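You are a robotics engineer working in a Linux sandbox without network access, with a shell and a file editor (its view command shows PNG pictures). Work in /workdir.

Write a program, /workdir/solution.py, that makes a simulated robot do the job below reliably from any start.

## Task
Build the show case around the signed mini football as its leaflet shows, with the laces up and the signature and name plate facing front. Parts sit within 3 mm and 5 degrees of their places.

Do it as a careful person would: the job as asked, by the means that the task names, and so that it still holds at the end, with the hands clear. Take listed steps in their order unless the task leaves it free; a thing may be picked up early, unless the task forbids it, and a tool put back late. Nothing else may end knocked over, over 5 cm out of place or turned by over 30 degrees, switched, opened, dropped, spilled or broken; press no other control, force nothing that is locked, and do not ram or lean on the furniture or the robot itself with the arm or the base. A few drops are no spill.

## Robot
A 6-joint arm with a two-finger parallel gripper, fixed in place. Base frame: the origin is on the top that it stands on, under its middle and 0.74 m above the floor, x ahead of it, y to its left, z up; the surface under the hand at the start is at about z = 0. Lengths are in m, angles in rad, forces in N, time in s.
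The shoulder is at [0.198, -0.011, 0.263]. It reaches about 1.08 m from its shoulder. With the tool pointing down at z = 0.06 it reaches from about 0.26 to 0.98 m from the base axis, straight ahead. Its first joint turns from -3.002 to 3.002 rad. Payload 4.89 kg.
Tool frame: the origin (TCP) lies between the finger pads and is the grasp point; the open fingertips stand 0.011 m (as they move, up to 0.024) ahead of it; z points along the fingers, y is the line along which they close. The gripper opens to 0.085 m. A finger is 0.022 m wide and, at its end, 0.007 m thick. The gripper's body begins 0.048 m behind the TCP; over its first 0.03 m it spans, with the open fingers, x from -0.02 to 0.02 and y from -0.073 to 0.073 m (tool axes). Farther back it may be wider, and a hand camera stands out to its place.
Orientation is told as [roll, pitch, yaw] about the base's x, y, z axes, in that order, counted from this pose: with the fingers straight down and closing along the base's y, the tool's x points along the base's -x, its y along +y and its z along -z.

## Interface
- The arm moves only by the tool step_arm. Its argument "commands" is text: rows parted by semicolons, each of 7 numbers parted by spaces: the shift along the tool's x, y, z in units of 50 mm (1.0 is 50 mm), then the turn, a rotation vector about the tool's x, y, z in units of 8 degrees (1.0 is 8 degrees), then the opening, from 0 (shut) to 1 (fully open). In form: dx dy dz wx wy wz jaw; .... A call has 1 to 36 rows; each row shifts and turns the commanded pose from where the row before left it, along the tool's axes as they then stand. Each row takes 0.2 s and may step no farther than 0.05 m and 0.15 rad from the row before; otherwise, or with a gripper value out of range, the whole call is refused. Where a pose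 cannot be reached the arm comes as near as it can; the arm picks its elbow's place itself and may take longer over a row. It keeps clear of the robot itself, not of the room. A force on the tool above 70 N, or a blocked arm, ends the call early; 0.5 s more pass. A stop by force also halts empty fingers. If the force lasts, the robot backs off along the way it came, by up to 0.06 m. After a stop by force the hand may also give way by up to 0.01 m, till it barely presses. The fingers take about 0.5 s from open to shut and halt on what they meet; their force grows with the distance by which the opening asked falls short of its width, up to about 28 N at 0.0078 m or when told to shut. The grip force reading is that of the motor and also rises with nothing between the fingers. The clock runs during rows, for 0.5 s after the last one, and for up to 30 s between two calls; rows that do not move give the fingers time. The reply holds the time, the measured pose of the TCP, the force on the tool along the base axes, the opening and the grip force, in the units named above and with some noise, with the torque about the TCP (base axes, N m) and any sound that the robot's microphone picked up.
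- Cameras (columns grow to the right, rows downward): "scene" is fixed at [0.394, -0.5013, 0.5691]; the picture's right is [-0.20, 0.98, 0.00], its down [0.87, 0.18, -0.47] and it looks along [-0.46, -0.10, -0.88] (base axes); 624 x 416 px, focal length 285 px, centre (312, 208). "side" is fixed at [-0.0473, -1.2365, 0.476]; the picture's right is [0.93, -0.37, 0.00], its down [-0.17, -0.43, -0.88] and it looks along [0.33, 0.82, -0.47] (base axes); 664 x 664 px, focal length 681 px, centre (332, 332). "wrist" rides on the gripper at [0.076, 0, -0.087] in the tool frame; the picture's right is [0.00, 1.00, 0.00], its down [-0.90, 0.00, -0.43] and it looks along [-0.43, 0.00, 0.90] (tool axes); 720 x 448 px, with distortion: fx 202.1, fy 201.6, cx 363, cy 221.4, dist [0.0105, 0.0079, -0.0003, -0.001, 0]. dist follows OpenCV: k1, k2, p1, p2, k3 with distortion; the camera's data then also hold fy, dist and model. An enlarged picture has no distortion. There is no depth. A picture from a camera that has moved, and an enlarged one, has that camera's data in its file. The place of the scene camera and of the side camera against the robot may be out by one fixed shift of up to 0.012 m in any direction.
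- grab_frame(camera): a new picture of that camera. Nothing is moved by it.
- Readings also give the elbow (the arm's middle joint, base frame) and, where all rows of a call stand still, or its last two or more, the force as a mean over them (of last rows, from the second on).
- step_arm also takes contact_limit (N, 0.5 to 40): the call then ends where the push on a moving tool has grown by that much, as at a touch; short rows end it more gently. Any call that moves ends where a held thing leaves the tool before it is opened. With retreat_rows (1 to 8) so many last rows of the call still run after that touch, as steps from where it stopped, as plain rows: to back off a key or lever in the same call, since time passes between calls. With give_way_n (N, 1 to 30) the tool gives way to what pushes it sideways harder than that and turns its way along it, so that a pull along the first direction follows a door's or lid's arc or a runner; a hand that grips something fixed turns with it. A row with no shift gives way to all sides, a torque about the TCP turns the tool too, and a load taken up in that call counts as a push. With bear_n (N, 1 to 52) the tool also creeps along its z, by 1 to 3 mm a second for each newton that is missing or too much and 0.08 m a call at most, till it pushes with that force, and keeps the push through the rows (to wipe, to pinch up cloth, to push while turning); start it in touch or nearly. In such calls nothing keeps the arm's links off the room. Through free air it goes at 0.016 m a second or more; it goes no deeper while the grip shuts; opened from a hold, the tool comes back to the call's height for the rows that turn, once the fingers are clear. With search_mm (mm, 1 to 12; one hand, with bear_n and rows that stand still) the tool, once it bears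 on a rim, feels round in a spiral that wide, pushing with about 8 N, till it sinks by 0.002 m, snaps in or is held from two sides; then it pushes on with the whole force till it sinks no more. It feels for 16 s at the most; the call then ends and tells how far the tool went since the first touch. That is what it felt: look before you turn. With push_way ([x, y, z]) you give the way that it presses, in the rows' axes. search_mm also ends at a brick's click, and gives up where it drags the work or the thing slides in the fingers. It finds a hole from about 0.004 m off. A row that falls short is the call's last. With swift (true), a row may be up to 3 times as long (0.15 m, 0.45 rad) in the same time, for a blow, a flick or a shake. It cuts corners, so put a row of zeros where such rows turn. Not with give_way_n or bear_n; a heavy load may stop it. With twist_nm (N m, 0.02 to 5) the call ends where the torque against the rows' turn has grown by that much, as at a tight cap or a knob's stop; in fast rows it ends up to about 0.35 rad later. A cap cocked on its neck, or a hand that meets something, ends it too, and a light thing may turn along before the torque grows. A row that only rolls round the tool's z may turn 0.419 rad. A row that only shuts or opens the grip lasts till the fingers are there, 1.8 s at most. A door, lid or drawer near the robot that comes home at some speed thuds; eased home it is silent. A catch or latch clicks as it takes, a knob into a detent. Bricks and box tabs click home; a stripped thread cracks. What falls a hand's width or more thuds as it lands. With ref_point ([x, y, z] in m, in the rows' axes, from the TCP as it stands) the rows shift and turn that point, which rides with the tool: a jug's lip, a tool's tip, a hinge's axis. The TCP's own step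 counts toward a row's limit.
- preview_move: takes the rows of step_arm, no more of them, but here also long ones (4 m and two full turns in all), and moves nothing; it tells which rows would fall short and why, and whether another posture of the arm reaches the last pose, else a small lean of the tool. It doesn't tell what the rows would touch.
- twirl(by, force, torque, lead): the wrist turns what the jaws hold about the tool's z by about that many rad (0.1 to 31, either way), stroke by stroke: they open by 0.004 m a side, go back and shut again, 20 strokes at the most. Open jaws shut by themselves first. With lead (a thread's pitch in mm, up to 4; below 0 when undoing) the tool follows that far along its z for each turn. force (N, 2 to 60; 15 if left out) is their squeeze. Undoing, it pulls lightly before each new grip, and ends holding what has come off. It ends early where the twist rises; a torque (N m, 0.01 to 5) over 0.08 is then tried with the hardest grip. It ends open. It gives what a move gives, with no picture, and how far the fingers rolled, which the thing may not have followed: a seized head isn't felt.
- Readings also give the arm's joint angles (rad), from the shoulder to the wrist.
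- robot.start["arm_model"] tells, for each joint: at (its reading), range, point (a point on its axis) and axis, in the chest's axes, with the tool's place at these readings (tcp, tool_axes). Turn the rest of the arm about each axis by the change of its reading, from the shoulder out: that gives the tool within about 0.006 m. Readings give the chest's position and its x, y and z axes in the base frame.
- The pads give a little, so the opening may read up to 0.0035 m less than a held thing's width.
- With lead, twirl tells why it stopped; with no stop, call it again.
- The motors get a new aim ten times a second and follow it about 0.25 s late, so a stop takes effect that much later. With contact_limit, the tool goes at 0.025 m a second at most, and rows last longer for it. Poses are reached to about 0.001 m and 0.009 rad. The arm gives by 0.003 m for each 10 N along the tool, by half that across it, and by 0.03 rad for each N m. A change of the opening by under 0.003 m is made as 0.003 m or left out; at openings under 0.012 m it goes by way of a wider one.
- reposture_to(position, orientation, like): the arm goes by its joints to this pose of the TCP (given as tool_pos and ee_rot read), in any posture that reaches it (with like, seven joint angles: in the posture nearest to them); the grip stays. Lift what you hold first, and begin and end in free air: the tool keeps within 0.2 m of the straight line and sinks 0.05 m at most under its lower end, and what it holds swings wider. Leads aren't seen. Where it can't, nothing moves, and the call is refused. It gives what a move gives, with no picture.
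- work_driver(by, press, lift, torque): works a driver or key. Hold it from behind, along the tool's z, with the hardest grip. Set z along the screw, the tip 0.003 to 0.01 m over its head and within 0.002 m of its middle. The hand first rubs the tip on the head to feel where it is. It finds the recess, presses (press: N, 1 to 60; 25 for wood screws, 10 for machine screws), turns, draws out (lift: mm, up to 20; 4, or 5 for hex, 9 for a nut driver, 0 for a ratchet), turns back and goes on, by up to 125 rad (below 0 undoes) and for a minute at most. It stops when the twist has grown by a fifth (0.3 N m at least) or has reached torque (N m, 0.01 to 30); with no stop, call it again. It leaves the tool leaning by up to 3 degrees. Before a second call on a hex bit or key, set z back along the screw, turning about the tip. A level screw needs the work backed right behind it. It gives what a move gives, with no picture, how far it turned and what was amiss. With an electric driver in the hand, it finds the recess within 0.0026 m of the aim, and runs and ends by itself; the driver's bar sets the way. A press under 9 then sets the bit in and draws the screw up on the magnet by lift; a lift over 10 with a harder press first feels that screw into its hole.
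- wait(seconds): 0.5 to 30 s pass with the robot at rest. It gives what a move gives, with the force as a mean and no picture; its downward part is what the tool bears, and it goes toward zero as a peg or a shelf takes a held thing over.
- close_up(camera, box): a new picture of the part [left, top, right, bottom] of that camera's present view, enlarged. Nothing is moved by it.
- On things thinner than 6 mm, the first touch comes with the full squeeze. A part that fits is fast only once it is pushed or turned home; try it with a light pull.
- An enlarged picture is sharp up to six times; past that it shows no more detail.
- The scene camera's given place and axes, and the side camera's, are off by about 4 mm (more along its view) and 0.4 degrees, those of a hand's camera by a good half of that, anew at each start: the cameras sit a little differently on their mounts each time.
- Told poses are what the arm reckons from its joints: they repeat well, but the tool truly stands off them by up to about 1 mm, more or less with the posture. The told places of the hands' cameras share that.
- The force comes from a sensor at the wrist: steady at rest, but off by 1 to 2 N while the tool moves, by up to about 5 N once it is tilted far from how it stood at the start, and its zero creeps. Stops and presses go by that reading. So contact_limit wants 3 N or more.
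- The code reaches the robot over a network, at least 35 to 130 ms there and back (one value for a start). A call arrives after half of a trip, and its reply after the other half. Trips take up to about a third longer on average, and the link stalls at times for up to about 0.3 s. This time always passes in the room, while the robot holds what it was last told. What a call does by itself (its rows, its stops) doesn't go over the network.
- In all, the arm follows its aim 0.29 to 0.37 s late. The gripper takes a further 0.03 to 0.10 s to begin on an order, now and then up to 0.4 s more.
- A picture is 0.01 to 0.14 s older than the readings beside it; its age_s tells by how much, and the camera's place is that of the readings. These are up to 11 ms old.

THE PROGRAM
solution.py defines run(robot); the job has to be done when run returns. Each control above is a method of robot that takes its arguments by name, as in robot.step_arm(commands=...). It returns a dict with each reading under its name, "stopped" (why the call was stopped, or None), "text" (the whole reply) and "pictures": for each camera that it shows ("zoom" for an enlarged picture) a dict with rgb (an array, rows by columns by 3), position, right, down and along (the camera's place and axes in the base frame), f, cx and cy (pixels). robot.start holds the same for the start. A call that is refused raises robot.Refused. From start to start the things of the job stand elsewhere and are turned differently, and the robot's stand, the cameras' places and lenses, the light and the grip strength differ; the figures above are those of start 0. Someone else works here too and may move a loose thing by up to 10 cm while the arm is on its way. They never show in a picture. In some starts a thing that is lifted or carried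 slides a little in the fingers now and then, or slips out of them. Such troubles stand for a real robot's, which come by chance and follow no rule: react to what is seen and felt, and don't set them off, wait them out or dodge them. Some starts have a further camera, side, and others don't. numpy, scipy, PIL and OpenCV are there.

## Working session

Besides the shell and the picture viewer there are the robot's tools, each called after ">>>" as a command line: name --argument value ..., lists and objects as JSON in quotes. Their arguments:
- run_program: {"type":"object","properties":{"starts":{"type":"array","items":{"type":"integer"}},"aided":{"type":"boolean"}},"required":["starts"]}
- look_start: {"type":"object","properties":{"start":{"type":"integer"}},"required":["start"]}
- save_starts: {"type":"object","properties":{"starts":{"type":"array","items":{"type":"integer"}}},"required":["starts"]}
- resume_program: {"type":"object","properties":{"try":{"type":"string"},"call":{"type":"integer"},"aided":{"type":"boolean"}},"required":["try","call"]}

Start 0 reads:
clock: 0.0
tool_pos: [0.1467, -0.5911, 0.2729]
ee_rot: [0.0, 0.0, 0.0]
ft_force: [0.0, 0.0, 0.0]
torque: [0.0, 0.0, 0.0]
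grip_width: 0.0852
gripper_force: 0.0
joint angles: [-1.651, 0.291, 0.0, 1.684, 1.976, 1.571, -1.651]
elbow: [0.0571, -0.1219, 0.67]
chest position: [-0.0001, 0.0, 0.2631]
chest axes: [[1.0, 0.0004, 0.0], [-0.0004, 1.0, 0.0], [0.0, 0.0, 1.0]]
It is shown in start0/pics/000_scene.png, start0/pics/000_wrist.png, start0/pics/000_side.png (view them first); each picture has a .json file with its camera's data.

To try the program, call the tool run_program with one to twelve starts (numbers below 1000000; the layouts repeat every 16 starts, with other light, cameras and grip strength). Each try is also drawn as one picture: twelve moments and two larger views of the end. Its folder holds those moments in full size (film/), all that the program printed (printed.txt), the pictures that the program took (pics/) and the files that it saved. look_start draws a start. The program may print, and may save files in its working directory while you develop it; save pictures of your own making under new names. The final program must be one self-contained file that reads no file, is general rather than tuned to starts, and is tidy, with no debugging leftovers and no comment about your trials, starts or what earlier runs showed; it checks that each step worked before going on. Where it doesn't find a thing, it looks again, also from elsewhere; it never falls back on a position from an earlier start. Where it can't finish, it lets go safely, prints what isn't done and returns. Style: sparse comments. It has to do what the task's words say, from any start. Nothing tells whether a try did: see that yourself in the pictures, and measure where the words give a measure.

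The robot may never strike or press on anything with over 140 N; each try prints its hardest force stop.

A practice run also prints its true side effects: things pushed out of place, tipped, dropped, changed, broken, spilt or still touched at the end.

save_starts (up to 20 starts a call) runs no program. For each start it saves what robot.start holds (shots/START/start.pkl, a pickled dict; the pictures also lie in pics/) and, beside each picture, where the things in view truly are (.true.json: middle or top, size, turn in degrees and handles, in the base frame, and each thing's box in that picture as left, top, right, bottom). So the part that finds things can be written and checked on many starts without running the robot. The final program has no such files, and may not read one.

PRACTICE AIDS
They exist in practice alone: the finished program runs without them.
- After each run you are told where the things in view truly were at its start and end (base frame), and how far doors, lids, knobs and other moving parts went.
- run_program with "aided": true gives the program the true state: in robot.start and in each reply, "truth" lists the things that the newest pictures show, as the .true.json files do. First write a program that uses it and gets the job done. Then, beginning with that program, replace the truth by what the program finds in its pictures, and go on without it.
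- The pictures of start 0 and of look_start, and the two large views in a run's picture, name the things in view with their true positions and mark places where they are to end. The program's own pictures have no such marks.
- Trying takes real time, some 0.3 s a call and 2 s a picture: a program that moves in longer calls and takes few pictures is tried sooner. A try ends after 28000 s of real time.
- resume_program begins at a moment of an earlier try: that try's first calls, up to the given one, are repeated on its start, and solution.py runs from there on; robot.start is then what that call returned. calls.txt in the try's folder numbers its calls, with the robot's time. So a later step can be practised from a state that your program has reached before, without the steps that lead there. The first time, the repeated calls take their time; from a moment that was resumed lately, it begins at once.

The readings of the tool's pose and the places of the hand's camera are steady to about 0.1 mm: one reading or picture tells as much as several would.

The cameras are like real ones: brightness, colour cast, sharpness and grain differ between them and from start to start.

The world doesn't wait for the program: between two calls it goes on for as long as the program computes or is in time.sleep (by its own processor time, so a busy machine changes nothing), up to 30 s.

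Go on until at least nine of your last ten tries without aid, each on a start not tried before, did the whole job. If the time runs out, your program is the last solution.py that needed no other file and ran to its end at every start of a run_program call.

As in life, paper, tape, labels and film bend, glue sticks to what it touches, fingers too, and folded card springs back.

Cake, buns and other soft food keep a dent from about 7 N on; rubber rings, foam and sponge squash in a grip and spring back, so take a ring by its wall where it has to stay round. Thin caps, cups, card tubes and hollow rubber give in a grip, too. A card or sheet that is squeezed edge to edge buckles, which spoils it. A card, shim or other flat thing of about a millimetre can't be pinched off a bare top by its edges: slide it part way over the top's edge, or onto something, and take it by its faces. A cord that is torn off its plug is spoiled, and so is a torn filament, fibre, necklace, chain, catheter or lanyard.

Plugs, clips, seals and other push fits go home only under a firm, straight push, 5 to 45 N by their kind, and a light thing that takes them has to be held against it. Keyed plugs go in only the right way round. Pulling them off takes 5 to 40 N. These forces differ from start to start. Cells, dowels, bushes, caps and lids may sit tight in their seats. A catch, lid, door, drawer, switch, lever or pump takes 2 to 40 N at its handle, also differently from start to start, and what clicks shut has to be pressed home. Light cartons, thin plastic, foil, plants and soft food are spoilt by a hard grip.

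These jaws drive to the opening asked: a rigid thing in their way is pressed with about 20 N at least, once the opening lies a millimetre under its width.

```bash
cd /workdir; ls -laR . | head -50; cat start0/pics/*.json; nproc; free -g; python3 --version; python3 -c "import cv2, numpy, scipy; print(cv2.__version__, numpy.__version__, scipy.__version__)"
```

```text
.:
total 16
drwxr-xr-x  4 agent agent 4096 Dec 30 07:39 .
drwxr-xr-x 22 root  root  4096 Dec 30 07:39 ..
drwxr-xr-x  2 agent agent 4096 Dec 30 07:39 pics
drwxr-xr-x  3 agent agent 4096 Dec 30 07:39 start0

./pics:
total 8
drwxr-xr-x 2 agent agent 4096 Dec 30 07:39 .
drwxr-xr-x 4 agent agent 4096 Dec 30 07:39 ..

./start0:
total 12
drwxr-xr-x 3 agent agent 4096 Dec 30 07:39 .
drwxr-xr-x 4 agent agent 4096 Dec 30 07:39 ..
drwxr-xr-x 2 agent agent 4096 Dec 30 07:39 pics

./start0/pics:
total 1508
drwxr-xr-x 2 agent agent   4096 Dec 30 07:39 .
drwxr-xr-x 3 agent agent   4096 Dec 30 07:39 ..
-rw-r--r-- 1 agent agent    196 Jan  1  1970 000_scene.json
-rw-r--r-- 1 agent agent 425930 Jan  1  1970 000_scene.png
-rw-r--r-- 1 agent agent    195 Jan  1  1970 000_side.json
-rw-r--r-- 1 agent agent 649340 Jan  1  1970 000_side.png
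-rw-r--r-- 1 agent agent    273 Jan  1  1970 000_wrist.json
-rw-r--r-- 1 agent agent 444788 Jan  1  1970 000_wrist.png
{"position": [0.394, -0.5013, 0.5691], "right": [-0.2048, 0.9788, 0.0], "down": [0.8655, 0.1811, -0.4669], "along": [-0.457, -0.0957, -0.8843], "f": 285.2, "cx": 312.0, "cy": 208.0, "age_s": 0.02}{"position": [-0.0473, -1.2365, 0.476], "right": [0.929, -0.37, 0.0], "down": [-0.1728, -0.434, -0.8842], "along": [0.3272, 0.8214, -0.4671], "f": 681.2, "cx": 332.0, "cy": 332.0, "age_s": 0.037}{"position": [0.0713, -0.5919, 0.3599], "right": [-0.001, 1.0, 0.0003], "down": [0.9034, 0.0008, 0.4287], "along": [0.4287, 0.0006, -0.9034], "f": 202.1, "cx": 363.0, "cy": 221.4, "fy": 201.6, "dist": [0.0105, 0.0079, -0.0003, -0.001, 0], "model": "radial", "age_s": 0.027}2
               total        used        free      shared  buff/cache   available
Mem:               3           0           3           0           0           3
Swap:              0           0           0
Python 3.13.15
4.12.0 2.3.5 1.16.1
```

View /workdir/start0/pics/000_scene.png

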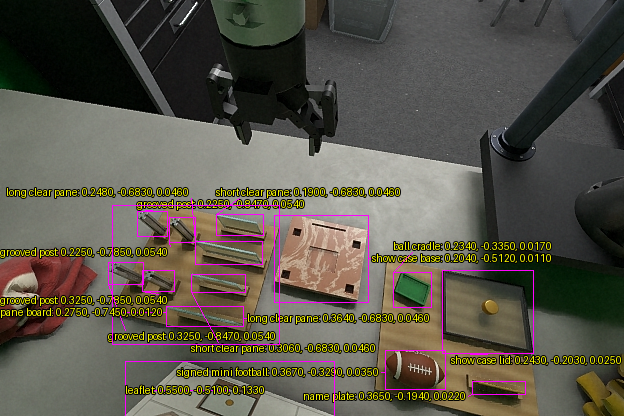

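View /workdir/start0/pics/000_wrist.png

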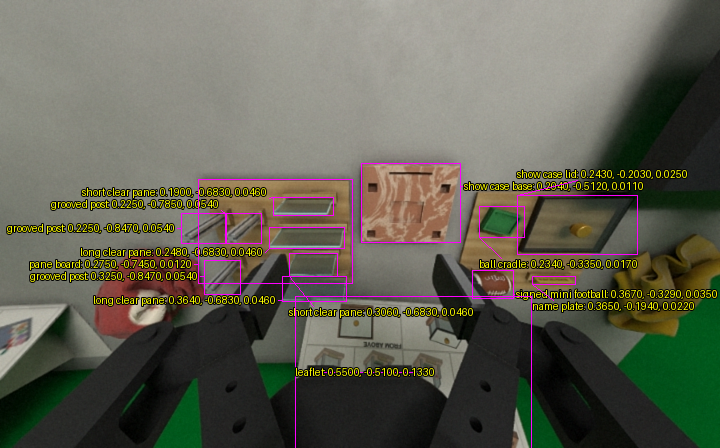

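View /workdir/start0/pics/000_side.png

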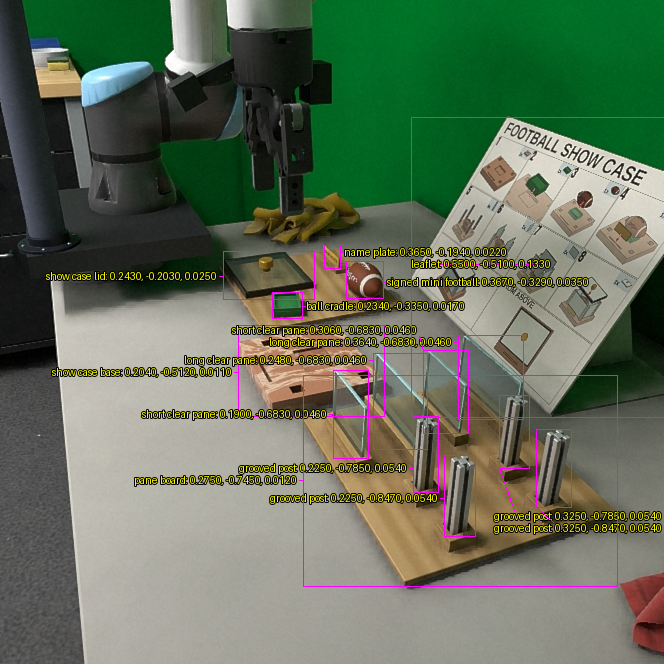

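>>> save_starts --starts '[0,1,2,3,4,5,6,7,8,9,10,11,12,13,14,15]'

```text
shots/0: start.pkl, pics/000_scene.true.json, pics/000_wrist.true.json, pics/000_side.true.json
shots/1: start.pkl, pics/000_scene.true.json, pics/000_wrist.true.json, pics/000_side.true.json
shots/2: start.pkl, pics/000_scene.true.json, pics/000_wrist.true.json, pics/000_side.true.json
shots/3: start.pkl, pics/000_scene.true.json, pics/000_wrist.true.json, pics/000_side.true.json
shots/4: start.pkl, pics/000_scene.true.json, pics/000_wrist.true.json, pics/000_side.true.json
shots/5: start.pkl, pics/000_scene.true.json, pics/000_wrist.true.json, pics/000_side.true.json
shots/6: start.pkl, pics/000_scene.true.json, pics/000_wrist.true.json, pics/000_side.true.json
shots/7: start.pkl, pics/000_scene.true.json, pics/000_wrist.true.json, pics/000_side.true.json
shots/8: start.pkl, pics/000_scene.true.json, pics/000_wrist.true.json, pics/000_side.true.json
shots/9: start.pkl, pics/000_scene.true.json, pics/000_wrist.true.json, pics/000_side.true.json
shots/10: start.pkl, pics/000_scene.true.json, pics/000_wrist.true.json, pics/000_side.true.json
shots/11: start.pkl, pics/000_scene.true.json, pics/000_wrist.true.json, pics/000_side.true.json
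shots/12: start.pkl, pics/000_scene.true.json, pics/000_wrist.true.json, pics/000_side.true.json
shots/13: start.pkl, pics/000_scene.true.json, pics/000_wrist.true.json, pics/000_side.true.json
shots/14: start.pkl, pics/000_scene.true.json, pics/000_wrist.true.json, pics/000_side.true.json
shots/15: start.pkl, pics/000_scene.true.json, pics/000_wrist.true.json, pics/000_side.true.json
```

```bash
cd /workdir; ls shots/0 shots/0/pics; cat shots/0/pics/000_scene.true.json; echo; python3 -c "
import pickle
d=pickle.load(open('shots/0/start.pkl','rb'))
for k,v in d.items():
    if k=='pictures':
        for c,p in v.items(): print(c,{a:(b.shape if a=='rgb' else b) for a,b in p.items()})
    else: print(k,v)
"
```

```text
shots/0:
pics
start.pkl

shots/0/pics:
000_scene.json
000_scene.png
000_scene.true.json
000_side.json
000_side.png
000_side.true.json
000_wrist.json
000_wrist.png
000_wrist.true.json
{"time_s": 0.0, "things": [{"name": "show case base", "centre": [0.204, -0.512, 0.011], "size": [0.16, 0.144, 0.022], "yaw": -91.0, "tilt": 0, "foot_top_z": [0.0, 0.022], "box": [274, 215, 368, 302]}, {"name": "ball cradle", "centre": [0.234, -0.335, 0.017], "size": [0.057, 0.042, 0.016], "yaw": -105.0, "tilt": 0, "foot_top_z": [0.009, 0.025], "box": [393, 272, 431, 307]}, {"name": "signed mini football", "centre": [0.367, -0.329, 0.035], "size": [0.094, 0.052, 0.052], "yaw": -90.0, "tilt": 0, "foot_top_z": [0.009, 0.061], "box": [385, 350, 445, 389]}, {"name": "grooved post", "centre": [0.225, -0.785, 0.054], "size": [0.015, 0.015, 0.089], "yaw": -90.0, "tilt": 0, "foot_top_z": [0.009, 0.098], "box": [169, 217, 195, 242]}, {"name": "grooved post", "centre": [0.225, -0.847, 0.054], "size": [0.015, 0.015, 0.089], "yaw": -90.0, "tilt": 0, "foot_top_z": [0.009, 0.098], "box": [137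, 211, 167, 236]}, {"name": "grooved post", "centre": [0.325, -0.785, 0.054], "size": [0.015, 0.015, 0.089], "yaw": -90.0, "tilt": 0, "foot_top_z": [0.009, 0.098], "box": [142, 270, 174, 291]}, {"name": "grooved post", "centre": [0.325, -0.847, 0.054], "size": [0.015, 0.015, 0.089], "yaw": -90.0, "tilt": 0, "foot_top_z": [0.009, 0.098], "box": [108, 262, 143, 284]}, {"name": "long clear pane", "centre": [0.364, -0.683, 0.046], "size": [0.115, 0.003, 0.074], "yaw": -90.0, "tilt": 2, "foot_top_z": [0.009, 0.083], "box": [166, 306, 243, 326]}, {"name": "short clear pane", "centre": [0.19, -0.683, 0.046], "size": [0.081, 0.003, 0.074], "yaw": -90.0, "tilt": 2, "foot_top_z": [0.009, 0.083], "box": [216, 214, 263, 235]}, {"name": "short clear pane", "centre": [0.306, -0.683, 0.046], "size": [0.081, 0.003, 0.074], "yaw": -90.0, "tilt": 2, "foot_top_z": [0.009, 0.083], "box": [191, 274, 245, 292]}, {"name": "long clear pane", "centre": [0.248, -0.683, 0.046], "size": [0.115, 0.003, 0.074], "yaw": -90.0, "tilt": 2, "foot_top_z": [0.009, 0.083], "box": [195, 241, 262, 264]}, {"name": "show case lid", "centre": [0.243, -0.203, 0.025], "size": [0.149, 0.115, 0.032], "yaw": -90.0, "tilt": 0, "foot_top_z": [0.009, 0.041], "box": [442, 270, 533, 353]}, {"name": "name plate", "centre": [0.365, -0.194, 0.022], "size": [0.07, 0.003, 0.026], "yaw": -90.0, "tilt": 0, "foot_top_z": [0.009, 0.035], "box": [472, 381, 525, 394]}, {"name": "pane board", "centre": [0.275, -0.745, 0.012], "size": [0.26, 0.23, 0.023], "yaw": -90.0, "tilt": 0, "foot_top_z": [0.0, 0.023], "box": [112, 205, 279, 344]}, {"name": "leaflet", "centre": [0.55, -0.51, 0.133], "size": [0.42, 0.193, 0.265], "yaw": -95.0, "tilt": 0, "foot_top_z": [0.0, 0.265], "box": [125, 361, 334, 416]}]}
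stopped None
text clock: 0.0
tool_pos: [0.1467, -0.5911, 0.2729]
ee_rot: [0.0, 0.0, 0.0]
ft_force: [0.0, 0.0, 0.0]
torque: [0.0, 0.0, 0.0]
grip_width: 0.0852
gripper_force: 0.0
joint angles: [-1.651, 0.291, 0.0, 1.684, 1.976, 1.571, -1.651]
elbow: [0.0571, -0.1219, 0.67]
chest position: [-0.0001, 0.0, 0.2631]
chest axes: [[1.0, 0.0004, 0.0], [-0.0004, 1.0, 0.0], [0.0, 0.0, 1.0]]
clock 0.0
tool_pos [0.1467, -0.5911, 0.2729]
ee_rot [0.0, 0.0, 0.0]
ft_force [0.0, 0.0, 0.0]
torque [0.0, 0.0, 0.0]
grip_width 0.0852
gripper_force 0.0
joint angles [-1.651, 0.291, 0.0, 1.684, 1.976, 1.571, -1.651]
elbow [0.0571, -0.1219, 0.67]
chest position [-0.0001, 0.0, 0.2631]
chest axes [[1.0, 0.0004, 0.0], [-0.0004, 1.0, 0.0], [0.0, 0.0, 1.0]]
scene {'position': array([ 0.394 , -0.5013,  0.5691]), 'right': array([-0.2048,  0.9788,  0.    ]), 'down': array([ 0.8655,  0.1811, -0.4669]), 'along': array([-0.457 , -0.0957, -0.8843]), 'f': 285.2, 'cx': 312.0, 'cy': 208.0, 'age_s': 0.02, 'rgb': (416, 624, 3)}
wrist {'position': array([ 0.0713, -0.5919,  0.3599]), 'right': array([-1.e-03,  1.e+00,  3.e-04]), 'down': array([9.034e-01, 8.000e-04, 4.287e-01]), 'along': array([ 4.287e-01,  6.000e-04, -9.034e-01]), 'f': 202.1, 'cx': 363.0, 'cy': 221.4, 'fy': 201.6, 'dist': array([ 0.0105,  0.0079, -0.0003, -0.001 ,  0.    ]), 'model': 'radial', 'age_s': 0.027, 'rgb': (448, 720, 3)}
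side {'position': array([-0.0473, -1.2365,  0.476 ]), 'right': array([ 0.929, -0.37 ,  0.   ]), 'down': array([-0.1728, -0.434 , -0.8842]), 'along': array([ 0.3272,  0.8214, -0.4671]), 'f': 681.2, 'cx': 332.0, 'cy': 332.0, 'age_s': 0.037, 'rgb': (664, 664, 3)}
arm_model {'at': [-1.65161, 0.29182, 0.0, 1.68494, 1.97624, 1.57115, -1.65178], 'range': [[-2.96706, 2.96706], [-1.65806, 1.95477], [0.0, 0.0], [0.03491, 2.86234], [-1.15192, 4.76475], [-2.96706, 2.96706], [-3.05433, 3.05433]], 'point': [[0.06, 0.0, 0.0], [0.1976, -0.0111, 0.0], [0.1976, -0.0111, 0.0], [0.0571, -0.1225, 0.4071], [0.0281, -0.4814, 0.2522], [0.1547, -0.4917, 0.2522], [0.1466, -0.5913, 0.1522]], 'axis': [[0.0, 0.0, 1.0], [0.9967, -0.0806, 0.0], [0.0, 0.0, 0.0], [0.9967, -0.0806, 0.0], [-0.9967, 0.0806, 0.0], [0.0806, 0.9967, 0.0006], [-0.0003, 0.0007, -1.0]], 'slides': [False, False, False, False, False, False, False], 'tcp': [0.1465, -0.5912, 0.0101], 'tool_axes': [[-1.0, -0.0002, 0.0003], [-0.0002, 1.0, 0.0007], [-0.0003, 0.0007, -1.0]]}
```

```bash
cd /workdir; cat > tools_list.py <<'E'
import json,glob,pickle
for s in range(16):
    d=pickle.load(open(f'shots/{s}/start.pkl','rb'))
    print('==',s,d['tool_pos'],d['ee_rot'],d['joint angles'],d['chest position'],list(d['pictures']))
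    for c,p in d['pictures'].items(): print('   ',c,p['position'],p['along'],p['f'],p['rgb'].shape)
    seen={}
    for f in glob.glob(f'shots/{s}/pics/*.true.json'):
        for t in json.load(open(f))['things']:
            seen[(t['name'],tuple(t['centre']))]=t
    for k in sorted(seen):
        t=seen[k]; print('     ',t['name'],t['centre'],t['size'],t['yaw'],t['tilt'],t['foot_top_z'])
E
python3 tools_list.py | head -130
```

```text
== 0 [0.1467, -0.5911, 0.2729] [0.0, 0.0, 0.0] [-1.651, 0.291, 0.0, 1.684, 1.976, 1.571, -1.651] [-0.0001, 0.0, 0.2631] ['scene', 'wrist', 'side']
    scene [ 0.394  -0.5013  0.5691] [-0.457  -0.0957 -0.8843] 285.2 (416, 624, 3)
    wrist [ 0.0713 -0.5919  0.3599] [ 4.287e-01  6.000e-04 -9.034e-01] 202.1 (448, 720, 3)
    side [-0.0473 -1.2365  0.476 ] [ 0.3272  0.8214 -0.4671] 681.2 (664, 664, 3)
      ball cradle [0.234, -0.335, 0.017] [0.057, 0.042, 0.016] -105.0 0 [0.009, 0.025]
      grooved post [0.225, -0.847, 0.054] [0.015, 0.015, 0.089] -90.0 0 [0.009, 0.098]
      grooved post [0.225, -0.785, 0.054] [0.015, 0.015, 0.089] -90.0 0 [0.009, 0.098]
      grooved post [0.325, -0.847, 0.054] [0.015, 0.015, 0.089] -90.0 0 [0.009, 0.098]
      grooved post [0.325, -0.785, 0.054] [0.015, 0.015, 0.089] -90.0 0 [0.009, 0.098]
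      leaflet [0.55, -0.51, 0.133] [0.42, 0.193, 0.265] -95.0 0 [0.0, 0.265]
      long clear pane [0.248, -0.683, 0.046] [0.115, 0.003, 0.074] -90.0 2 [0.009, 0.083]
      long clear pane [0.364, -0.683, 0.046] [0.115, 0.003, 0.074] -90.0 2 [0.009, 0.083]
      name plate [0.365, -0.194, 0.022] [0.07, 0.003, 0.026] -90.0 0 [0.009, 0.035]
      pane board [0.275, -0.745, 0.012] [0.26, 0.23, 0.023] -90.0 0 [0.0, 0.023]
      short clear pane [0.19, -0.683, 0.046] [0.081, 0.003, 0.074] -90.0 2 [0.009, 0.083]
      short clear pane [0.306, -0.683, 0.046] [0.081, 0.003, 0.074] -90.0 2 [0.009, 0.083]
      show case base [0.204, -0.512, 0.011] [0.16, 0.144, 0.022] -91.0 0 [0.0, 0.022]
      show case lid [0.243, -0.203, 0.025] [0.149, 0.115, 0.032] -90.0 0 [0.009, 0.041]
      signed mini football [0.367, -0.329, 0.035] [0.094, 0.052, 0.052] -90.0 0 [0.009, 0.061]
== 1 [0.0103, -0.4557, 0.2501] [-0.002, -0.002, -0.003] [-1.977, -0.005, 0.0, 2.098, 2.094, 1.569, -1.972] [-0.0001, -0.0, 0.2631] ['scene', 'wrist', 'side']
    scene [ 0.0531 -0.6487  0.568 ] [ 0.2373  0.0984 -0.9665] 248.4 (416, 624, 3)
    wrist [-0.065  -0.4544  0.337 ] [ 0.4303 -0.0041 -0.9027] 202.1 (448, 720, 3)
    side [-0.131  -1.1483  0.4724] [ 0.4503  0.7891 -0.4177] 658.8 (664, 664, 3)
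      ball cradle [0.19, -0.304, 0.017] [0.057, 0.042, 0.016] -127.0 0 [0.009, 0.025]
      grooved post [0.225, -0.797, 0.054] [0.015, 0.015, 0.089] -90.0 0 [0.009, 0.098]
      grooved post [0.225, -0.735, 0.054] [0.015, 0.015, 0.089] -90.0 0 [0.009, 0.098]
      grooved post [0.325, -0.797, 0.054] [0.015, 0.015, 0.089] -90.0 0 [0.009, 0.098]
      grooved post [0.325, -0.735, 0.054] [0.015, 0.015, 0.089] -90.0 0 [0.009, 0.098]
      long clear pane [0.247, -0.633, 0.046] [0.115, 0.003, 0.074] -90.0 2 [0.009, 0.083]
      long clear pane [0.363, -0.633, 0.046] [0.115, 0.003, 0.074] -90.0 2 [0.009, 0.083]
      name plate [0.346, -0.128, 0.022] [0.07, 0.003, 0.026] -83.0 0 [0.009, 0.035]
      pane board [0.275, -0.695, 0.012] [0.26, 0.23, 0.023] -90.0 0 [0.0, 0.023]
      short clear pane [0.189, -0.633, 0.046] [0.081, 0.003, 0.074] -90.0 2 [0.009, 0.083]
      short clear pane [0.305, -0.633, 0.046] [0.081, 0.003, 0.074] -90.0 2 [0.009, 0.083]
      show case base [0.206, -0.451, 0.011] [0.16, 0.144, 0.022] 101.0 0 [0.0, 0.022]
      show case lid [0.226, -0.151, 0.025] [0.149, 0.115, 0.032] -83.0 0 [0.009, 0.041]
      signed mini football [0.364, -0.262, 0.035] [0.094, 0.052, 0.052] -83.0 0 [0.009, 0.061]
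== 2 [0.2213, -0.4622, 0.2797] [-0.002, -0.002, 0.0] [-1.513, 0.037, 0.0, 1.972, 2.011, 1.571, -1.513] [-0.0001, 0.0001, 0.2631] ['scene', 'wrist', 'side']
    scene [ 0.3975 -0.5017  0.5679] [-0.1895 -0.1261 -0.9737] 262.7 (416, 624, 3)
    wrist [ 0.144  -0.4619  0.3657] [ 0.4324 -0.0019 -0.9017] 202.1 (448, 720, 3)
    side [-0.266  -1.1351  0.416 ] [ 0.667   0.673  -0.3196] 767.2 (664, 664, 3)
      ball cradle [0.217, -0.35, 0.017] [0.057, 0.042, 0.016] -106.0 0 [0.009, 0.025]
      football board [0.279, -0.245, 0.009] [0.26, 0.23, 0.017] -84.0 0 [0.0, 0.017]
      grooved post [0.225, -0.847, 0.054] [0.015, 0.015, 0.089] -90.0 0 [0.009, 0.098]
      grooved post [0.225, -0.785, 0.054] [0.015, 0.015, 0.089] -90.0 0 [0.009, 0.098]
      grooved post [0.325, -0.847, 0.054] [0.015, 0.015, 0.089] -90.0 0 [0.009, 0.098]
      grooved post [0.325, -0.785, 0.054] [0.015, 0.015, 0.089] -90.0 0 [0.009, 0.098]
      leaflet [0.56, -0.486, 0.133] [0.42, 0.193, 0.265] -90.0 0 [0.0, 0.265]
      long clear pane [0.247, -0.683, 0.046] [0.115, 0.003, 0.074] -90.0 2 [0.009, 0.083]
      long clear pane [0.363, -0.683, 0.046] [0.115, 0.003, 0.074] -90.0 2 [0.009, 0.083]
      name plate [0.342, -0.178, 0.022] [0.07, 0.003, 0.026] -84.0 0 [0.009, 0.035]
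      pane board [0.275, -0.745, 0.012] [0.26, 0.23, 0.023] -90.0 0 [0.0, 0.023]
      short clear pane [0.189, -0.683, 0.046] [0.081, 0.003, 0.074] -90.0 2 [0.009, 0.083]
      short clear pane [0.305, -0.683, 0.046] [0.081, 0.003, 0.074] -90.0 2 [0.009, 0.083]
      show case base [0.301, -0.5, 0.011] [0.16, 0.144, 0.022] 75.0 0 [0.0, 0.022]
      show case lid [0.222, -0.199, 0.025] [0.149, 0.115, 0.032] -84.0 0 [0.009, 0.041]
      signed mini football [0.359, -0.312, 0.035] [0.094, 0.052, 0.052] -84.0 0 [0.009, 0.061]
== 3 [-0.1606, -0.759, 0.2663] [0.0, 0.0, 0.002] [-2.025, 0.757, 0.0, 0.974, 1.733, 1.571, -2.025] [-0.0001, 0.0002, 0.2631] ['scene', 'wrist', 'side']
    scene [ 0.393  -0.4985  0.5696] [-0.5278  0.1173 -0.8413] 246.3 (416, 624, 3)
    wrist [-0.2368 -0.7593  0.3528] [ 4.289e-01  4.000e-04 -9.033e-01] 202.1 (448, 720, 3)
    side [-0.6112 -1.3731  0.4739] [ 0.6716  0.703  -0.2339] 912.2 (664, 664, 3)
      ball cradle [0.225, -0.257, 0.017] [0.057, 0.042, 0.016] -85.0 0 [0.009, 0.025]
      grooved post [0.225, -0.747, 0.054] [0.015, 0.015, 0.089] -90.0 0 [0.009, 0.098]
      grooved post [0.225, -0.685, 0.054] [0.015, 0.015, 0.089] -90.0 0 [0.009, 0.098]
      grooved post [0.325, -0.747, 0.054] [0.015, 0.015, 0.089] -90.0 0 [0.009, 0.098]
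      grooved post [0.325, -0.685, 0.054] [0.015, 0.015, 0.089] -90.0 0 [0.009, 0.098]
      long clear pane [0.248, -0.583, 0.046] [0.115, 0.003, 0.074] -90.0 2 [0.009, 0.083]
      long clear pane [0.364, -0.583, 0.046] [0.115, 0.003, 0.074] -90.0 2 [0.009, 0.083]
      name plate [0.343, -0.095, 0.022] [0.07, 0.003, 0.026] -85.0 0 [0.009, 0.035]
      short clear pane [0.19, -0.583, 0.046] [0.081, 0.003, 0.074] -90.0 2 [0.009, 0.083]
      short clear pane [0.306, -0.583, 0.046] [0.081, 0.003, 0.074] -90.0 2 [0.009, 0.083]
      show case base [0.309, -0.408, 0.011] [0.16, 0.144, 0.022] 166.0 0 [0.0, 0.022]
      show case lid [0.222, -0.113, 0.025] [0.149, 0.115, 0.032] -85.0 0 [0.009, 0.041]
      signed mini football [0.356, -0.23, 0.035] [0.094, 0.052, 0.052] -85.0 0 [0.009, 0.061]
== 4 [0.334, -0.3203, 0.2506] [-0.002, 0.0, 0.002] [-1.185, -0.098, 0.0, 2.185, 2.087, 1.573, -1.189] [-0.0, -0.0001, 0.263] ['scene', 'wrist', 'side']
    scene [ 0.0562 -0.4963  0.5697] [ 0.4715  0.2836 -0.835 ] 209.1 (416, 624, 3)
    wrist [ 0.2581 -0.3203  0.3375] [ 4.306e-01 -1.000e-04 -9.026e-01] 202.1 (448, 720, 3)
    side [-0.1371 -1.2362  0.3024] [ 0.4874  0.8528 -0.1872] 718.5 (664, 664, 3)
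      ball cradle [0.088, -0.641, 0.008] [0.057, 0.042, 0.016] 32.0 0 [0.0, 0.016]
      football board [0.293, -0.269, 0.009] [0.26, 0.23, 0.017] -79.0 0 [0.0, 0.017]
      grooved post [0.225, -0.847, 0.054] [0.015, 0.015, 0.089] -90.0 0 [0.009, 0.098]
      grooved post [0.225, -0.785, 0.054] [0.015, 0.015, 0.089] -90.0 0 [0.009, 0.098]
      grooved post [0.325, -0.847, 0.054] [0.015, 0.015, 0.089] -90.0 0 [0.009, 0.098]
      grooved post [0.325, -0.785, 0.054] [0.015, 0.015, 0.089] -90.0 0 [0.009, 0.098]
      leaflet [0.571, -0.513, 0.133] [0.42, 0.193, 0.265] -90.0 0 [0.0, 0.265]
      long clear pane [0.248, -0.683, 0.046] [0.115, 0.003, 0.074] -90.0 2 [0.009, 0.083]
      long clear pane [0.364, -0.683, 0.046] [0.115, 0.003, 0.074] -90.0 2 [0.009, 0.083]
      name plate [0.351, -0.197, 0.022] [0.07, 0.003, 0.026] -79.0 0 [0.009, 0.035]
      short clear pane [0.19, -0.683, 0.046] [0.081, 0.003, 0.074] -90.0 2 [0.009, 0.083]
      short clear pane [0.306, -0.683, 0.046] [0.081, 0.003, 0.074] -90.0 2 [0.009, 0.083]
      show case base [0.233, -0.518, 0.011] [0.16, 0.144, 0.022] -90.0 0 [0.0, 0.022]
      show case lid [0.233, -0.227, 0.025] [0.149, 0.115, 0.032] -79.0 0 [0.009, 0.041]
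      signed mini football [0.378, -0.329, 0.035] [0.094, 0.052, 0.052] -79.0 0 [0.009, 0.061]Traceback (most recent call last):
  File "/workdir/tools_list.py", line 11, in <module>
    t=seen[k]; print('     ',t['name'],t['centre'],t['size'],t['yaw'],t['tilt'],t['foot_top_z'])
                                                   ~^^^^^^^^
KeyError: 'size'
```

```bash
cd /workdir; python3 -c "
import cv2,numpy as np
for part in range(2):
    ims=[cv2.resize(cv2.imread(f'shots/{s}/pics/000_scene.png'),(624,416)) for s in range(part*8,part*8+8)]
    ims.append(np.zeros_like(ims[0]))
    cv2.imwrite(f'pics/scene_m{part}.png',np.vstack([np.hstack(ims[i*3:i*3+3]) for i in range(3)]))
"
```

```text
(no output)
```

```bash
cd /workdir; cat > tools_list.py <<'E'
import json,glob,pickle
for s in range(16):
    d=pickle.load(open(f'shots/{s}/start.pkl','rb'))
    print('==',s,d['tool_pos'],d['ee_rot'],list(d['pictures']), d['pictures']['scene']['position'], d['pictures']['scene']['f'])
    seen={}
    for f in glob.glob(f'shots/{s}/pics/*.true.json'):
        for t in json.load(open(f))['things']:
            if 'size' not in t: print('   ??',t); continue
            seen[(t['name'],tuple(t['centre']))]=t
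    out=[]
    for k in sorted(seen):
        t=seen[k]; n=t['name'].split()
        out.append(f"{n[0][0]}{n[-1]}({t['centre'][0]},{t['centre'][1]},{t['centre'][2]}|{t['yaw']:.0f})")
    print('   ',' '.join(out))
E
python3 tools_list.py
```

```text
== 0 [0.1467, -0.5911, 0.2729] [0.0, 0.0, 0.0] ['scene', 'wrist', 'side'] [ 0.394  -0.5013  0.5691] 285.2
    bcradle(0.234,-0.335,0.017|-105) gpost(0.225,-0.847,0.054|-90) gpost(0.225,-0.785,0.054|-90) gpost(0.325,-0.847,0.054|-90) gpost(0.325,-0.785,0.054|-90) lleaflet(0.55,-0.51,0.133|-95) lpane(0.248,-0.683,0.046|-90) lpane(0.364,-0.683,0.046|-90) nplate(0.365,-0.194,0.022|-90) pboard(0.275,-0.745,0.012|-90) spane(0.19,-0.683,0.046|-90) spane(0.306,-0.683,0.046|-90) sbase(0.204,-0.512,0.011|-91) slid(0.243,-0.203,0.025|-90) sfootball(0.367,-0.329,0.035|-90)
== 1 [0.0103, -0.4557, 0.2501] [-0.002, -0.002, -0.003] ['scene', 'wrist', 'side'] [ 0.0531 -0.6487  0.568 ] 248.4
    bcradle(0.19,-0.304,0.017|-127) gpost(0.225,-0.797,0.054|-90) gpost(0.225,-0.735,0.054|-90) gpost(0.325,-0.797,0.054|-90) gpost(0.325,-0.735,0.054|-90) lpane(0.247,-0.633,0.046|-90) lpane(0.363,-0.633,0.046|-90) nplate(0.346,-0.128,0.022|-83) pboard(0.275,-0.695,0.012|-90) spane(0.189,-0.633,0.046|-90) spane(0.305,-0.633,0.046|-90) sbase(0.206,-0.451,0.011|101) slid(0.226,-0.151,0.025|-83) sfootball(0.364,-0.262,0.035|-83)
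== 2 [0.2213, -0.4622, 0.2797] [-0.002, -0.002, 0.0] ['scene', 'wrist', 'side'] [ 0.3975 -0.5017  0.5679] 262.7
    bcradle(0.217,-0.35,0.017|-106) fboard(0.279,-0.245,0.009|-84) gpost(0.225,-0.847,0.054|-90) gpost(0.225,-0.785,0.054|-90) gpost(0.325,-0.847,0.054|-90) gpost(0.325,-0.785,0.054|-90) lleaflet(0.56,-0.486,0.133|-90) lpane(0.247,-0.683,0.046|-90) lpane(0.363,-0.683,0.046|-90) nplate(0.342,-0.178,0.022|-84) pboard(0.275,-0.745,0.012|-90) spane(0.189,-0.683,0.046|-90) spane(0.305,-0.683,0.046|-90) sbase(0.301,-0.5,0.011|75) slid(0.222,-0.199,0.025|-84) sfootball(0.359,-0.312,0.035|-84)
== 3 [-0.1606, -0.759, 0.2663] [0.0, 0.0, 0.002] ['scene', 'wrist', 'side'] [ 0.393  -0.4985  0.5696] 246.3
    bcradle(0.225,-0.257,0.017|-85) gpost(0.225,-0.747,0.054|-90) gpost(0.225,-0.685,0.054|-90) gpost(0.325,-0.747,0.054|-90) gpost(0.325,-0.685,0.054|-90) lpane(0.248,-0.583,0.046|-90) lpane(0.364,-0.583,0.046|-90) nplate(0.343,-0.095,0.022|-85) spane(0.19,-0.583,0.046|-90) spane(0.306,-0.583,0.046|-90) sbase(0.309,-0.408,0.011|166) slid(0.222,-0.113,0.025|-85) sfootball(0.356,-0.23,0.035|-85)
== 4 [0.334, -0.3203, 0.2506] [-0.002, 0.0, 0.002] ['scene', 'wrist', 'side'] [ 0.0562 -0.4963  0.5697] 209.1
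   ?? {'name': 'yellow towel', 'centre': [0.404, 0.025, 0.023], 'corners': [[0.309, 0.1, 0.004], [0.326, -0.053, 0.006], [0.504, 0.005, 0.01], [0.474, 0.111, 0.003]], 'top_z': 0.068, 'own_corners': [[0.306, -0.022, 0.003], [0.431, 0.007, 0.003], [0.474, 0.111, 0.003], [0.266, 0.035, 0.003]], 'lies_open': 0.26, 'box': [517, 130, 654, 272]}
   ?? {'name': 'yellow towel', 'centre': [0.404, 0.025, 0.023], 'corners': [[0.309, 0.1, 0.004], [0.326, -0.053, 0.006], [0.504, 0.005, 0.01], [0.474, 0.111, 0.003]], 'top_z': 0.068, 'own_corners': [[0.306, -0.022, 0.003], [0.431, 0.007, 0.003], [0.474, 0.111, 0.003], [0.266, 0.035, 0.003]], 'lies_open': 0.26, 'box': [181, 315, 305, 363]}
   ?? {'name': 'yellow towel', 'centre': [0.404, 0.025, 0.023], 'corners': [[0.309, 0.1, 0.004], [0.326, -0.053, 0.006], [0.504, 0.005, 0.01], [0.474, 0.111, 0.003]], 'top_z': 0.068, 'own_corners': [[0.306, -0.022, 0.003], [0.431, 0.007, 0.003], [0.474, 0.111, 0.003], [0.266, 0.035, 0.003]], 'lies_open': 0.26, 'box': [206, 138, 263, 187]}
    bcradle(0.088,-0.641,0.008|32) fboard(0.293,-0.269,0.009|-79) gpost(0.225,-0.847,0.054|-90) gpost(0.225,-0.785,0.054|-90) gpost(0.325,-0.847,0.054|-90) gpost(0.325,-0.785,0.054|-90) lleaflet(0.571,-0.513,0.133|-90) lpane(0.248,-0.683,0.046|-90) lpane(0.364,-0.683,0.046|-90) nplate(0.351,-0.197,0.022|-79) spane(0.19,-0.683,0.046|-90) spane(0.306,-0.683,0.046|-90) sbase(0.233,-0.518,0.011|-90) slid(0.233,-0.227,0.025|-79) sfootball(0.378,-0.329,0.035|-79)
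== 5 [0.3773, -0.3143, 0.2752] [0.0, 0.0, 0.0] ['scene', 'wrist', 'side'] [ 0.0536 -0.5025  0.7283] 233.2
   ?? {'name': 'yellow towel', 'centre': [0.404, 0.025, 0.023], 'corners': [[0.309, 0.1, 0.004], [0.326, -0.053, 0.006], [0.504, 0.005, 0.01], [0.474, 0.111, 0.003]], 'top_z': 0.068, 'own_corners': [[0.306, -0.022, 0.003], [0.431, 0.007, 0.003], [0.474, 0.111, 0.003], [0.266, 0.035, 0.003]], 'lies_open': 0.26, 'box': [512, 95, 647, 245]}
   ?? {'name': 'yellow towel', 'centre': [0.404, 0.025, 0.023], 'corners': [[0.309, 0.1, 0.004], [0.326, -0.053, 0.006], [0.504, 0.005, 0.01], [0.474, 0.111, 0.003]], 'top_z': 0.068, 'own_corners': [[0.306, -0.022, 0.003], [0.431, 0.007, 0.003], [0.474, 0.111, 0.003], [0.266, 0.035, 0.003]], 'lies_open': 0.26, 'box': [251, 264, 370, 311]}
   ?? {'name': 'yellow towel', 'centre': [0.404, 0.025, 0.023], 'corners': [[0.309, 0.1, 0.004], [0.326, -0.053, 0.006], [0.504, 0.005, 0.01], [0.474, 0.111, 0.003]], 'top_z': 0.068, 'own_corners': [[0.306, -0.022, 0.003], [0.431, 0.007, 0.003], [0.474, 0.111, 0.003], [0.266, 0.035, 0.003]], 'lies_open': 0.26, 'box': [64, 264, 128, 348]}
    bcradle(0.203,-0.339,0.017|15) fboard(0.294,-0.257,0.009|-88) gpost(0.226,-0.844,0.054|-90) gpost(0.226,-0.782,0.054|-90) gpost(0.326,-0.843,0.054|-90) gpost(0.326,-0.781,0.054|-90) lleaflet(0.533,-0.52,0.133|-88) lpane(0.248,-0.68,0.046|-90) lpane(0.364,-0.679,0.046|-90) nplate(0.362,-0.195,0.022|-88) spane(0.19,-0.68,0.046|-90) spane(0.306,-0.679,0.046|-90) sbase(0.195,-0.508,0.011|-91) slid(0.241,-0.207,0.025|-88) sfootball(0.368,-0.33,0.035|-88)
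== 6 [0.0188, -0.5169, 0.3192] [0.0, 0.002, 0.002] ['scene', 'wrist', 'side'] [ 0.3942 -0.4964  0.5695] 217.4
    bcradle(0.081,-0.232,0.008|20) gpost(0.225,-0.747,0.054|-90) gpost(0.225,-0.685,0.054|-90) gpost(0.325,-0.747,0.054|-90) gpost(0.325,-0.685,0.054|-90) lpane(0.247,-0.583,0.046|-90) lpane(0.363,-0.583,0.046|-90) nplate(0.345,-0.095,0.022|-90) pboard(0.275,-0.645,0.012|-90) spane(0.189,-0.583,0.046|-90) spane(0.305,-0.583,0.046|-90) sbase(0.232,-0.403,0.011|-97) slid(0.223,-0.103,0.025|-90) sfootball(0.347,-0.23,0.035|-90)
== 7 [0.3983, -0.2909, 0.2672] [0.0, 0.0, 0.002] ['scene', 'wrist', 'side'] [ 0.2241 -0.4977  0.5684] 211.2
    bcradle(0.051,-0.53,0.008|160) fboard(0.283,-0.152,0.009|-83) gpost(0.225,-0.747,0.054|-90) gpost(0.225,-0.685,0.054|-90) gpost(0.325,-0.747,0.054|-90) gpost(0.325,-0.685,0.054|-90) lleaflet(0.531,-0.357,0.133|-89) lpane(0.248,-0.583,0.046|-90) lpane(0.364,-0.583,0.046|-90) nplate(0.345,-0.084,0.022|-83) spane(0.19,-0.583,0.046|-90) spane(0.306,-0.583,0.046|-90) sbase(0.264,-0.412,0.011|-9) slid(0.225,-0.107,0.025|-83) sfootball(0.363,-0.218,0.035|-83)
== 8 [0.3798, -0.2484, 0.2614] [0.0, 0.0, 0.002] ['scene', 'wrist', 'side'] [ 0.0562 -0.502   0.7293] 268.9
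   ?? {'name': 'yellow towel', 'centre': [0.404, 0.025, 0.023], 'corners': [[0.309, 0.1, 0.004], [0.326, -0.053, 0.006], [0.504, 0.005, 0.01], [0.474, 0.111, 0.003]], 'top_z': 0.068, 'own_corners': [[0.306, -0.022, 0.003], [0.431, 0.007, 0.003], [0.474, 0.111, 0.003], [0.266, 0.035, 0.003]], 'lies_open': 0.26, 'box': [483, 90, 616, 247]}
   ?? {'name': 'yellow towel', 'centre': [0.404, 0.025, 0.023], 'corners': [[0.309, 0.1, 0.004], [0.326, -0.053, 0.006], [0.504, 0.005, 0.01], [0.474, 0.111, 0.003]], 'top_z': 0.068, 'own_corners': [[0.306, -0.022, 0.003], [0.431, 0.007, 0.003], [0.474, 0.111, 0.003], [0.266, 0.035, 0.003]], 'lies_open': 0.26, 'box': [159, 276, 296, 331]}
   ?? {'name': 'yellow towel', 'centre': [0.404, 0.025, 0.023], 'corners': [[0.309, 0.1, 0.004], [0.326, -0.053, 0.006], [0.504, 0.005, 0.01], [0.474, 0.111, 0.003]], 'top_z': 0.068, 'own_corners': [[0.306, -0.022, 0.003], [0.431, 0.007, 0.003], [0.474, 0.111, 0.003], [0.266, 0.035, 0.003]], 'lies_open': 0.26, 'box': [41, 245, 114, 339]}
    bcradle(0.141,-0.483,0.008|103) fboard(0.279,-0.287,0.009|-98) gpost(0.225,-0.847,0.054|-90) gpost(0.225,-0.785,0.054|-90) gpost(0.325,-0.847,0.054|-90) gpost(0.325,-0.785,0.054|-90) lleaflet(0.542,-0.453,0.133|-92) lpane(0.248,-0.683,0.046|-90) lpane(0.364,-0.683,0.046|-90) nplate(0.357,-0.238,0.022|-98) spane(0.19,-0.683,0.046|-90) spane(0.306,-0.683,0.046|-90) sbase(0.285,-0.522,0.011|0) slid(0.235,-0.228,0.025|-98) sfootball(0.339,-0.372,0.035|-98)
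== 9 [0.2468, -0.3568, 0.2492] [-0.002, 0.0, 0.002] ['scene', 'wrist', 'side'] [ 0.0587 -0.6484  0.5709] 245.0
    bcradle(0.149,-0.35,0.013|173) fboard(0.279,-0.266,0.009|-87) gpost(0.227,-0.79,0.054|-87) gpost(0.229,-0.852,0.054|-87) gpost(0.326,-0.785,0.054|-87) gpost(0.329,-0.847,0.054|-87) lleaflet(0.573,-0.447,0.133|-90) lpane(0.244,-0.687,0.046|-87) lpane(0.36,-0.682,0.046|-87) nplate(0.346,-0.202,0.022|-87) spane(0.186,-0.69,0.046|-87) spane(0.302,-0.684,0.046|-87) sbase(0.324,-0.506,0.011|84) slid(0.224,-0.216,0.025|-87) sfootball(0.355,-0.337,0.035|-87)
== 10 [0.3667, -0.3893, 0.2884] [-0.003, 0.004, 0.005] ['scene', 'wrist', 'side'] [ 0.0582 -0.499   0.5704] 270.9
    bcradle(0.172,-0.304,0.017|-22) fboard(0.293,-0.207,0.009|-94) gpost(0.225,-0.797,0.054|-90) gpost(0.225,-0.735,0.054|-90) gpost(0.325,-0.797,0.054|-90) gpost(0.325,-0.735,0.054|-90) lleaflet(0.565,-0.476,0.133|-95) lpane(0.248,-0.633,0.046|-90) lpane(0.364,-0.633,0.046|-90) nplate(0.367,-0.152,0.022|-94) pboard(0.275,-0.695,0.012|-90) spane(0.19,-0.633,0.046|-90) spane(0.306,-0.633,0.046|-90) sbase(0.239,-0.458,0.011|-92) slid(0.244,-0.152,0.025|-94) sfootball(0.36,-0.287,0.035|-94)
== 11 [0.0952, -0.4349, 0.2772] [-0.002, 0.0, 0.0] ['scene', 'wrist', 'side'] [ 0.3943 -0.5022  0.5691] 262.2
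    bcradle(0.245,-0.355,0.017|59) fboard(0.275,-0.255,0.009|-90) gpost(0.225,-0.847,0.054|-90) gpost(0.225,-0.785,0.054|-90) gpost(0.325,-0.847,0.054|-90) gpost(0.325,-0.785,0.054|-90) lpane(0.248,-0.683,0.046|-90) lpane(0.364,-0.683,0.046|-90) nplate(0.345,-0.195,0.022|-90) pboard(0.275,-0.745,0.012|-90) spane(0.19,-0.683,0.046|-90) spane(0.306,-0.683,0.046|-90) sbase(0.238,-0.488,0.011|-90) slid(0.223,-0.203,0.025|-90) sfootball(0.347,-0.33,0.035|-90)
== 12 [0.324, -0.5543, 0.3052] [0.0, 0.0, 0.0] ['scene', 'wrist', 'side'] [ 0.0575 -0.6472  0.5702] 306.9
    bcradle(0.198,-0.308,0.017|-10) gpost(0.225,-0.797,0.054|-90) gpost(0.225,-0.735,0.054|-90) gpost(0.325,-0.797,0.054|-90) gpost(0.325,-0.735,0.054|-90) lleaflet(0.569,-0.38,0.133|-93) lpane(0.247,-0.633,0.046|-90) lpane(0.363,-0.633,0.046|-90) nplate(0.355,-0.133,0.022|-85) pboard(0.275,-0.695,0.012|-90) spane(0.189,-0.633,0.046|-90) spane(0.305,-0.633,0.046|-90) sbase(0.2,-0.447,0.011|101) slid(0.234,-0.152,0.025|-85) sfootball(0.369,-0.267,0.035|-85)
== 13 [-0.2579, -0.7318, 0.4324] [0.0, 0.0, 0.0] ['scene', 'wrist', 'side'] [ 0.3913 -0.5003  0.5709] 209.1
    bcradle(0.11,-0.333,0.008|-65) gpost(0.225,-0.847,0.054|-90) gpost(0.225,-0.785,0.054|-90) gpost(0.325,-0.847,0.054|-90) gpost(0.325,-0.785,0.054|-90) lpane(0.248,-0.683,0.046|-90) lpane(0.364,-0.683,0.046|-90) nplate(0.348,-0.203,0.022|-89) spane(0.19,-0.683,0.046|-90) spane(0.306,-0.683,0.046|-90) sbase(0.197,-0.511,0.011|-84) slid(0.226,-0.214,0.025|-89) sfootball(0.353,-0.338,0.035|-89)
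== 14 [0.1971, -0.4973, 0.3189] [-0.002, 0.0, 0.0] ['scene', 'wrist', 'side'] [ 0.3955 -0.647   0.5686] 229.3
    bcradle(0.099,-0.348,0.008|55) fboard(0.275,-0.255,0.009|-90) gpost(0.225,-0.847,0.054|-90) gpost(0.225,-0.785,0.054|-90) gpost(0.325,-0.847,0.054|-90) gpost(0.325,-0.785,0.054|-90) lleaflet(0.542,-0.399,0.133|-91) lpane(0.247,-0.683,0.046|-90) lpane(0.363,-0.683,0.046|-90) nplate(0.345,-0.195,0.022|-90) pboard(0.275,-0.745,0.012|-90) spane(0.189,-0.683,0.046|-90) spane(0.305,-0.683,0.046|-90) sbase(0.233,-0.51,0.011|-94) slid(0.223,-0.203,0.025|-90) sfootball(0.347,-0.33,0.035|-90)
== 15 [0.5533, -0.2418, 0.2787] [0.0, 0.0, 0.002] ['scene', 'wrist', 'side'] [ 0.0552 -0.6477  0.7288] 243.5
   ?? {'name': 'yellow towel', 'centre': [0.404, 0.075, 0.023], 'corners': [[0.309, 0.15, 0.004], [0.326, -0.003, 0.006], [0.504, 0.055, 0.01], [0.474, 0.161, 0.003]], 'top_z': 0.068, 'own_corners': [[0.306, 0.028, 0.003], [0.431, 0.057, 0.003], [0.474, 0.161, 0.003], [0.266, 0.085, 0.003]], 'lies_open': 0.26, 'box': [534, -32, 717, 148]}
   ?? {'name': 'yellow towel', 'centre': [0.404, 0.075, 0.023], 'corners': [[0.309, 0.15, 0.004], [0.326, -0.003, 0.006], [0.504, 0.055, 0.01], [0.474, 0.161, 0.003]], 'top_z': 0.068, 'own_corners': [[0.306, 0.028, 0.003], [0.431, 0.057, 0.003], [0.474, 0.161, 0.003], [0.266, 0.085, 0.003]], 'lies_open': 0.26, 'box': [174, 239, 298, 295]}
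   ?? {'name': 'yellow towel', 'centre': [0.404, 0.075, 0.023], 'corners': [[0.309, 0.15, 0.004], [0.326, -0.003, 0.006], [0.504, 0.055, 0.01], [0.474, 0.161, 0.003]], 'top_z': 0.068, 'own_corners': [[0.306, 0.028, 0.003], [0.431, 0.057, 0.003], [0.474, 0.161, 0.003], [0.266, 0.085, 0.003]], 'lies_open': 0.26, 'box': [136, 112, 193, 167]}
    bcradle(0.18,-0.347,0.012|-65) fboard(0.277,-0.193,0.009|-95) gpost(0.225,-0.797,0.054|-90) gpost(0.225,-0.735,0.054|-90) gpost(0.325,-0.797,0.054|-90) gpost(0.325,-0.735,0.054|-90) lleaflet(0.564,-0.387,0.133|-86) lpane(0.248,-0.633,0.046|-90) lpane(0.364,-0.633,0.046|-90) nplate(0.351,-0.139,0.022|-95) spane(0.19,-0.633,0.046|-90) spane(0.306,-0.633,0.046|-90) sbase(0.312,-0.459,0.011|81) slid(0.229,-0.137,0.025|-95) sfootball(0.342,-0.274,0.035|-95)
```

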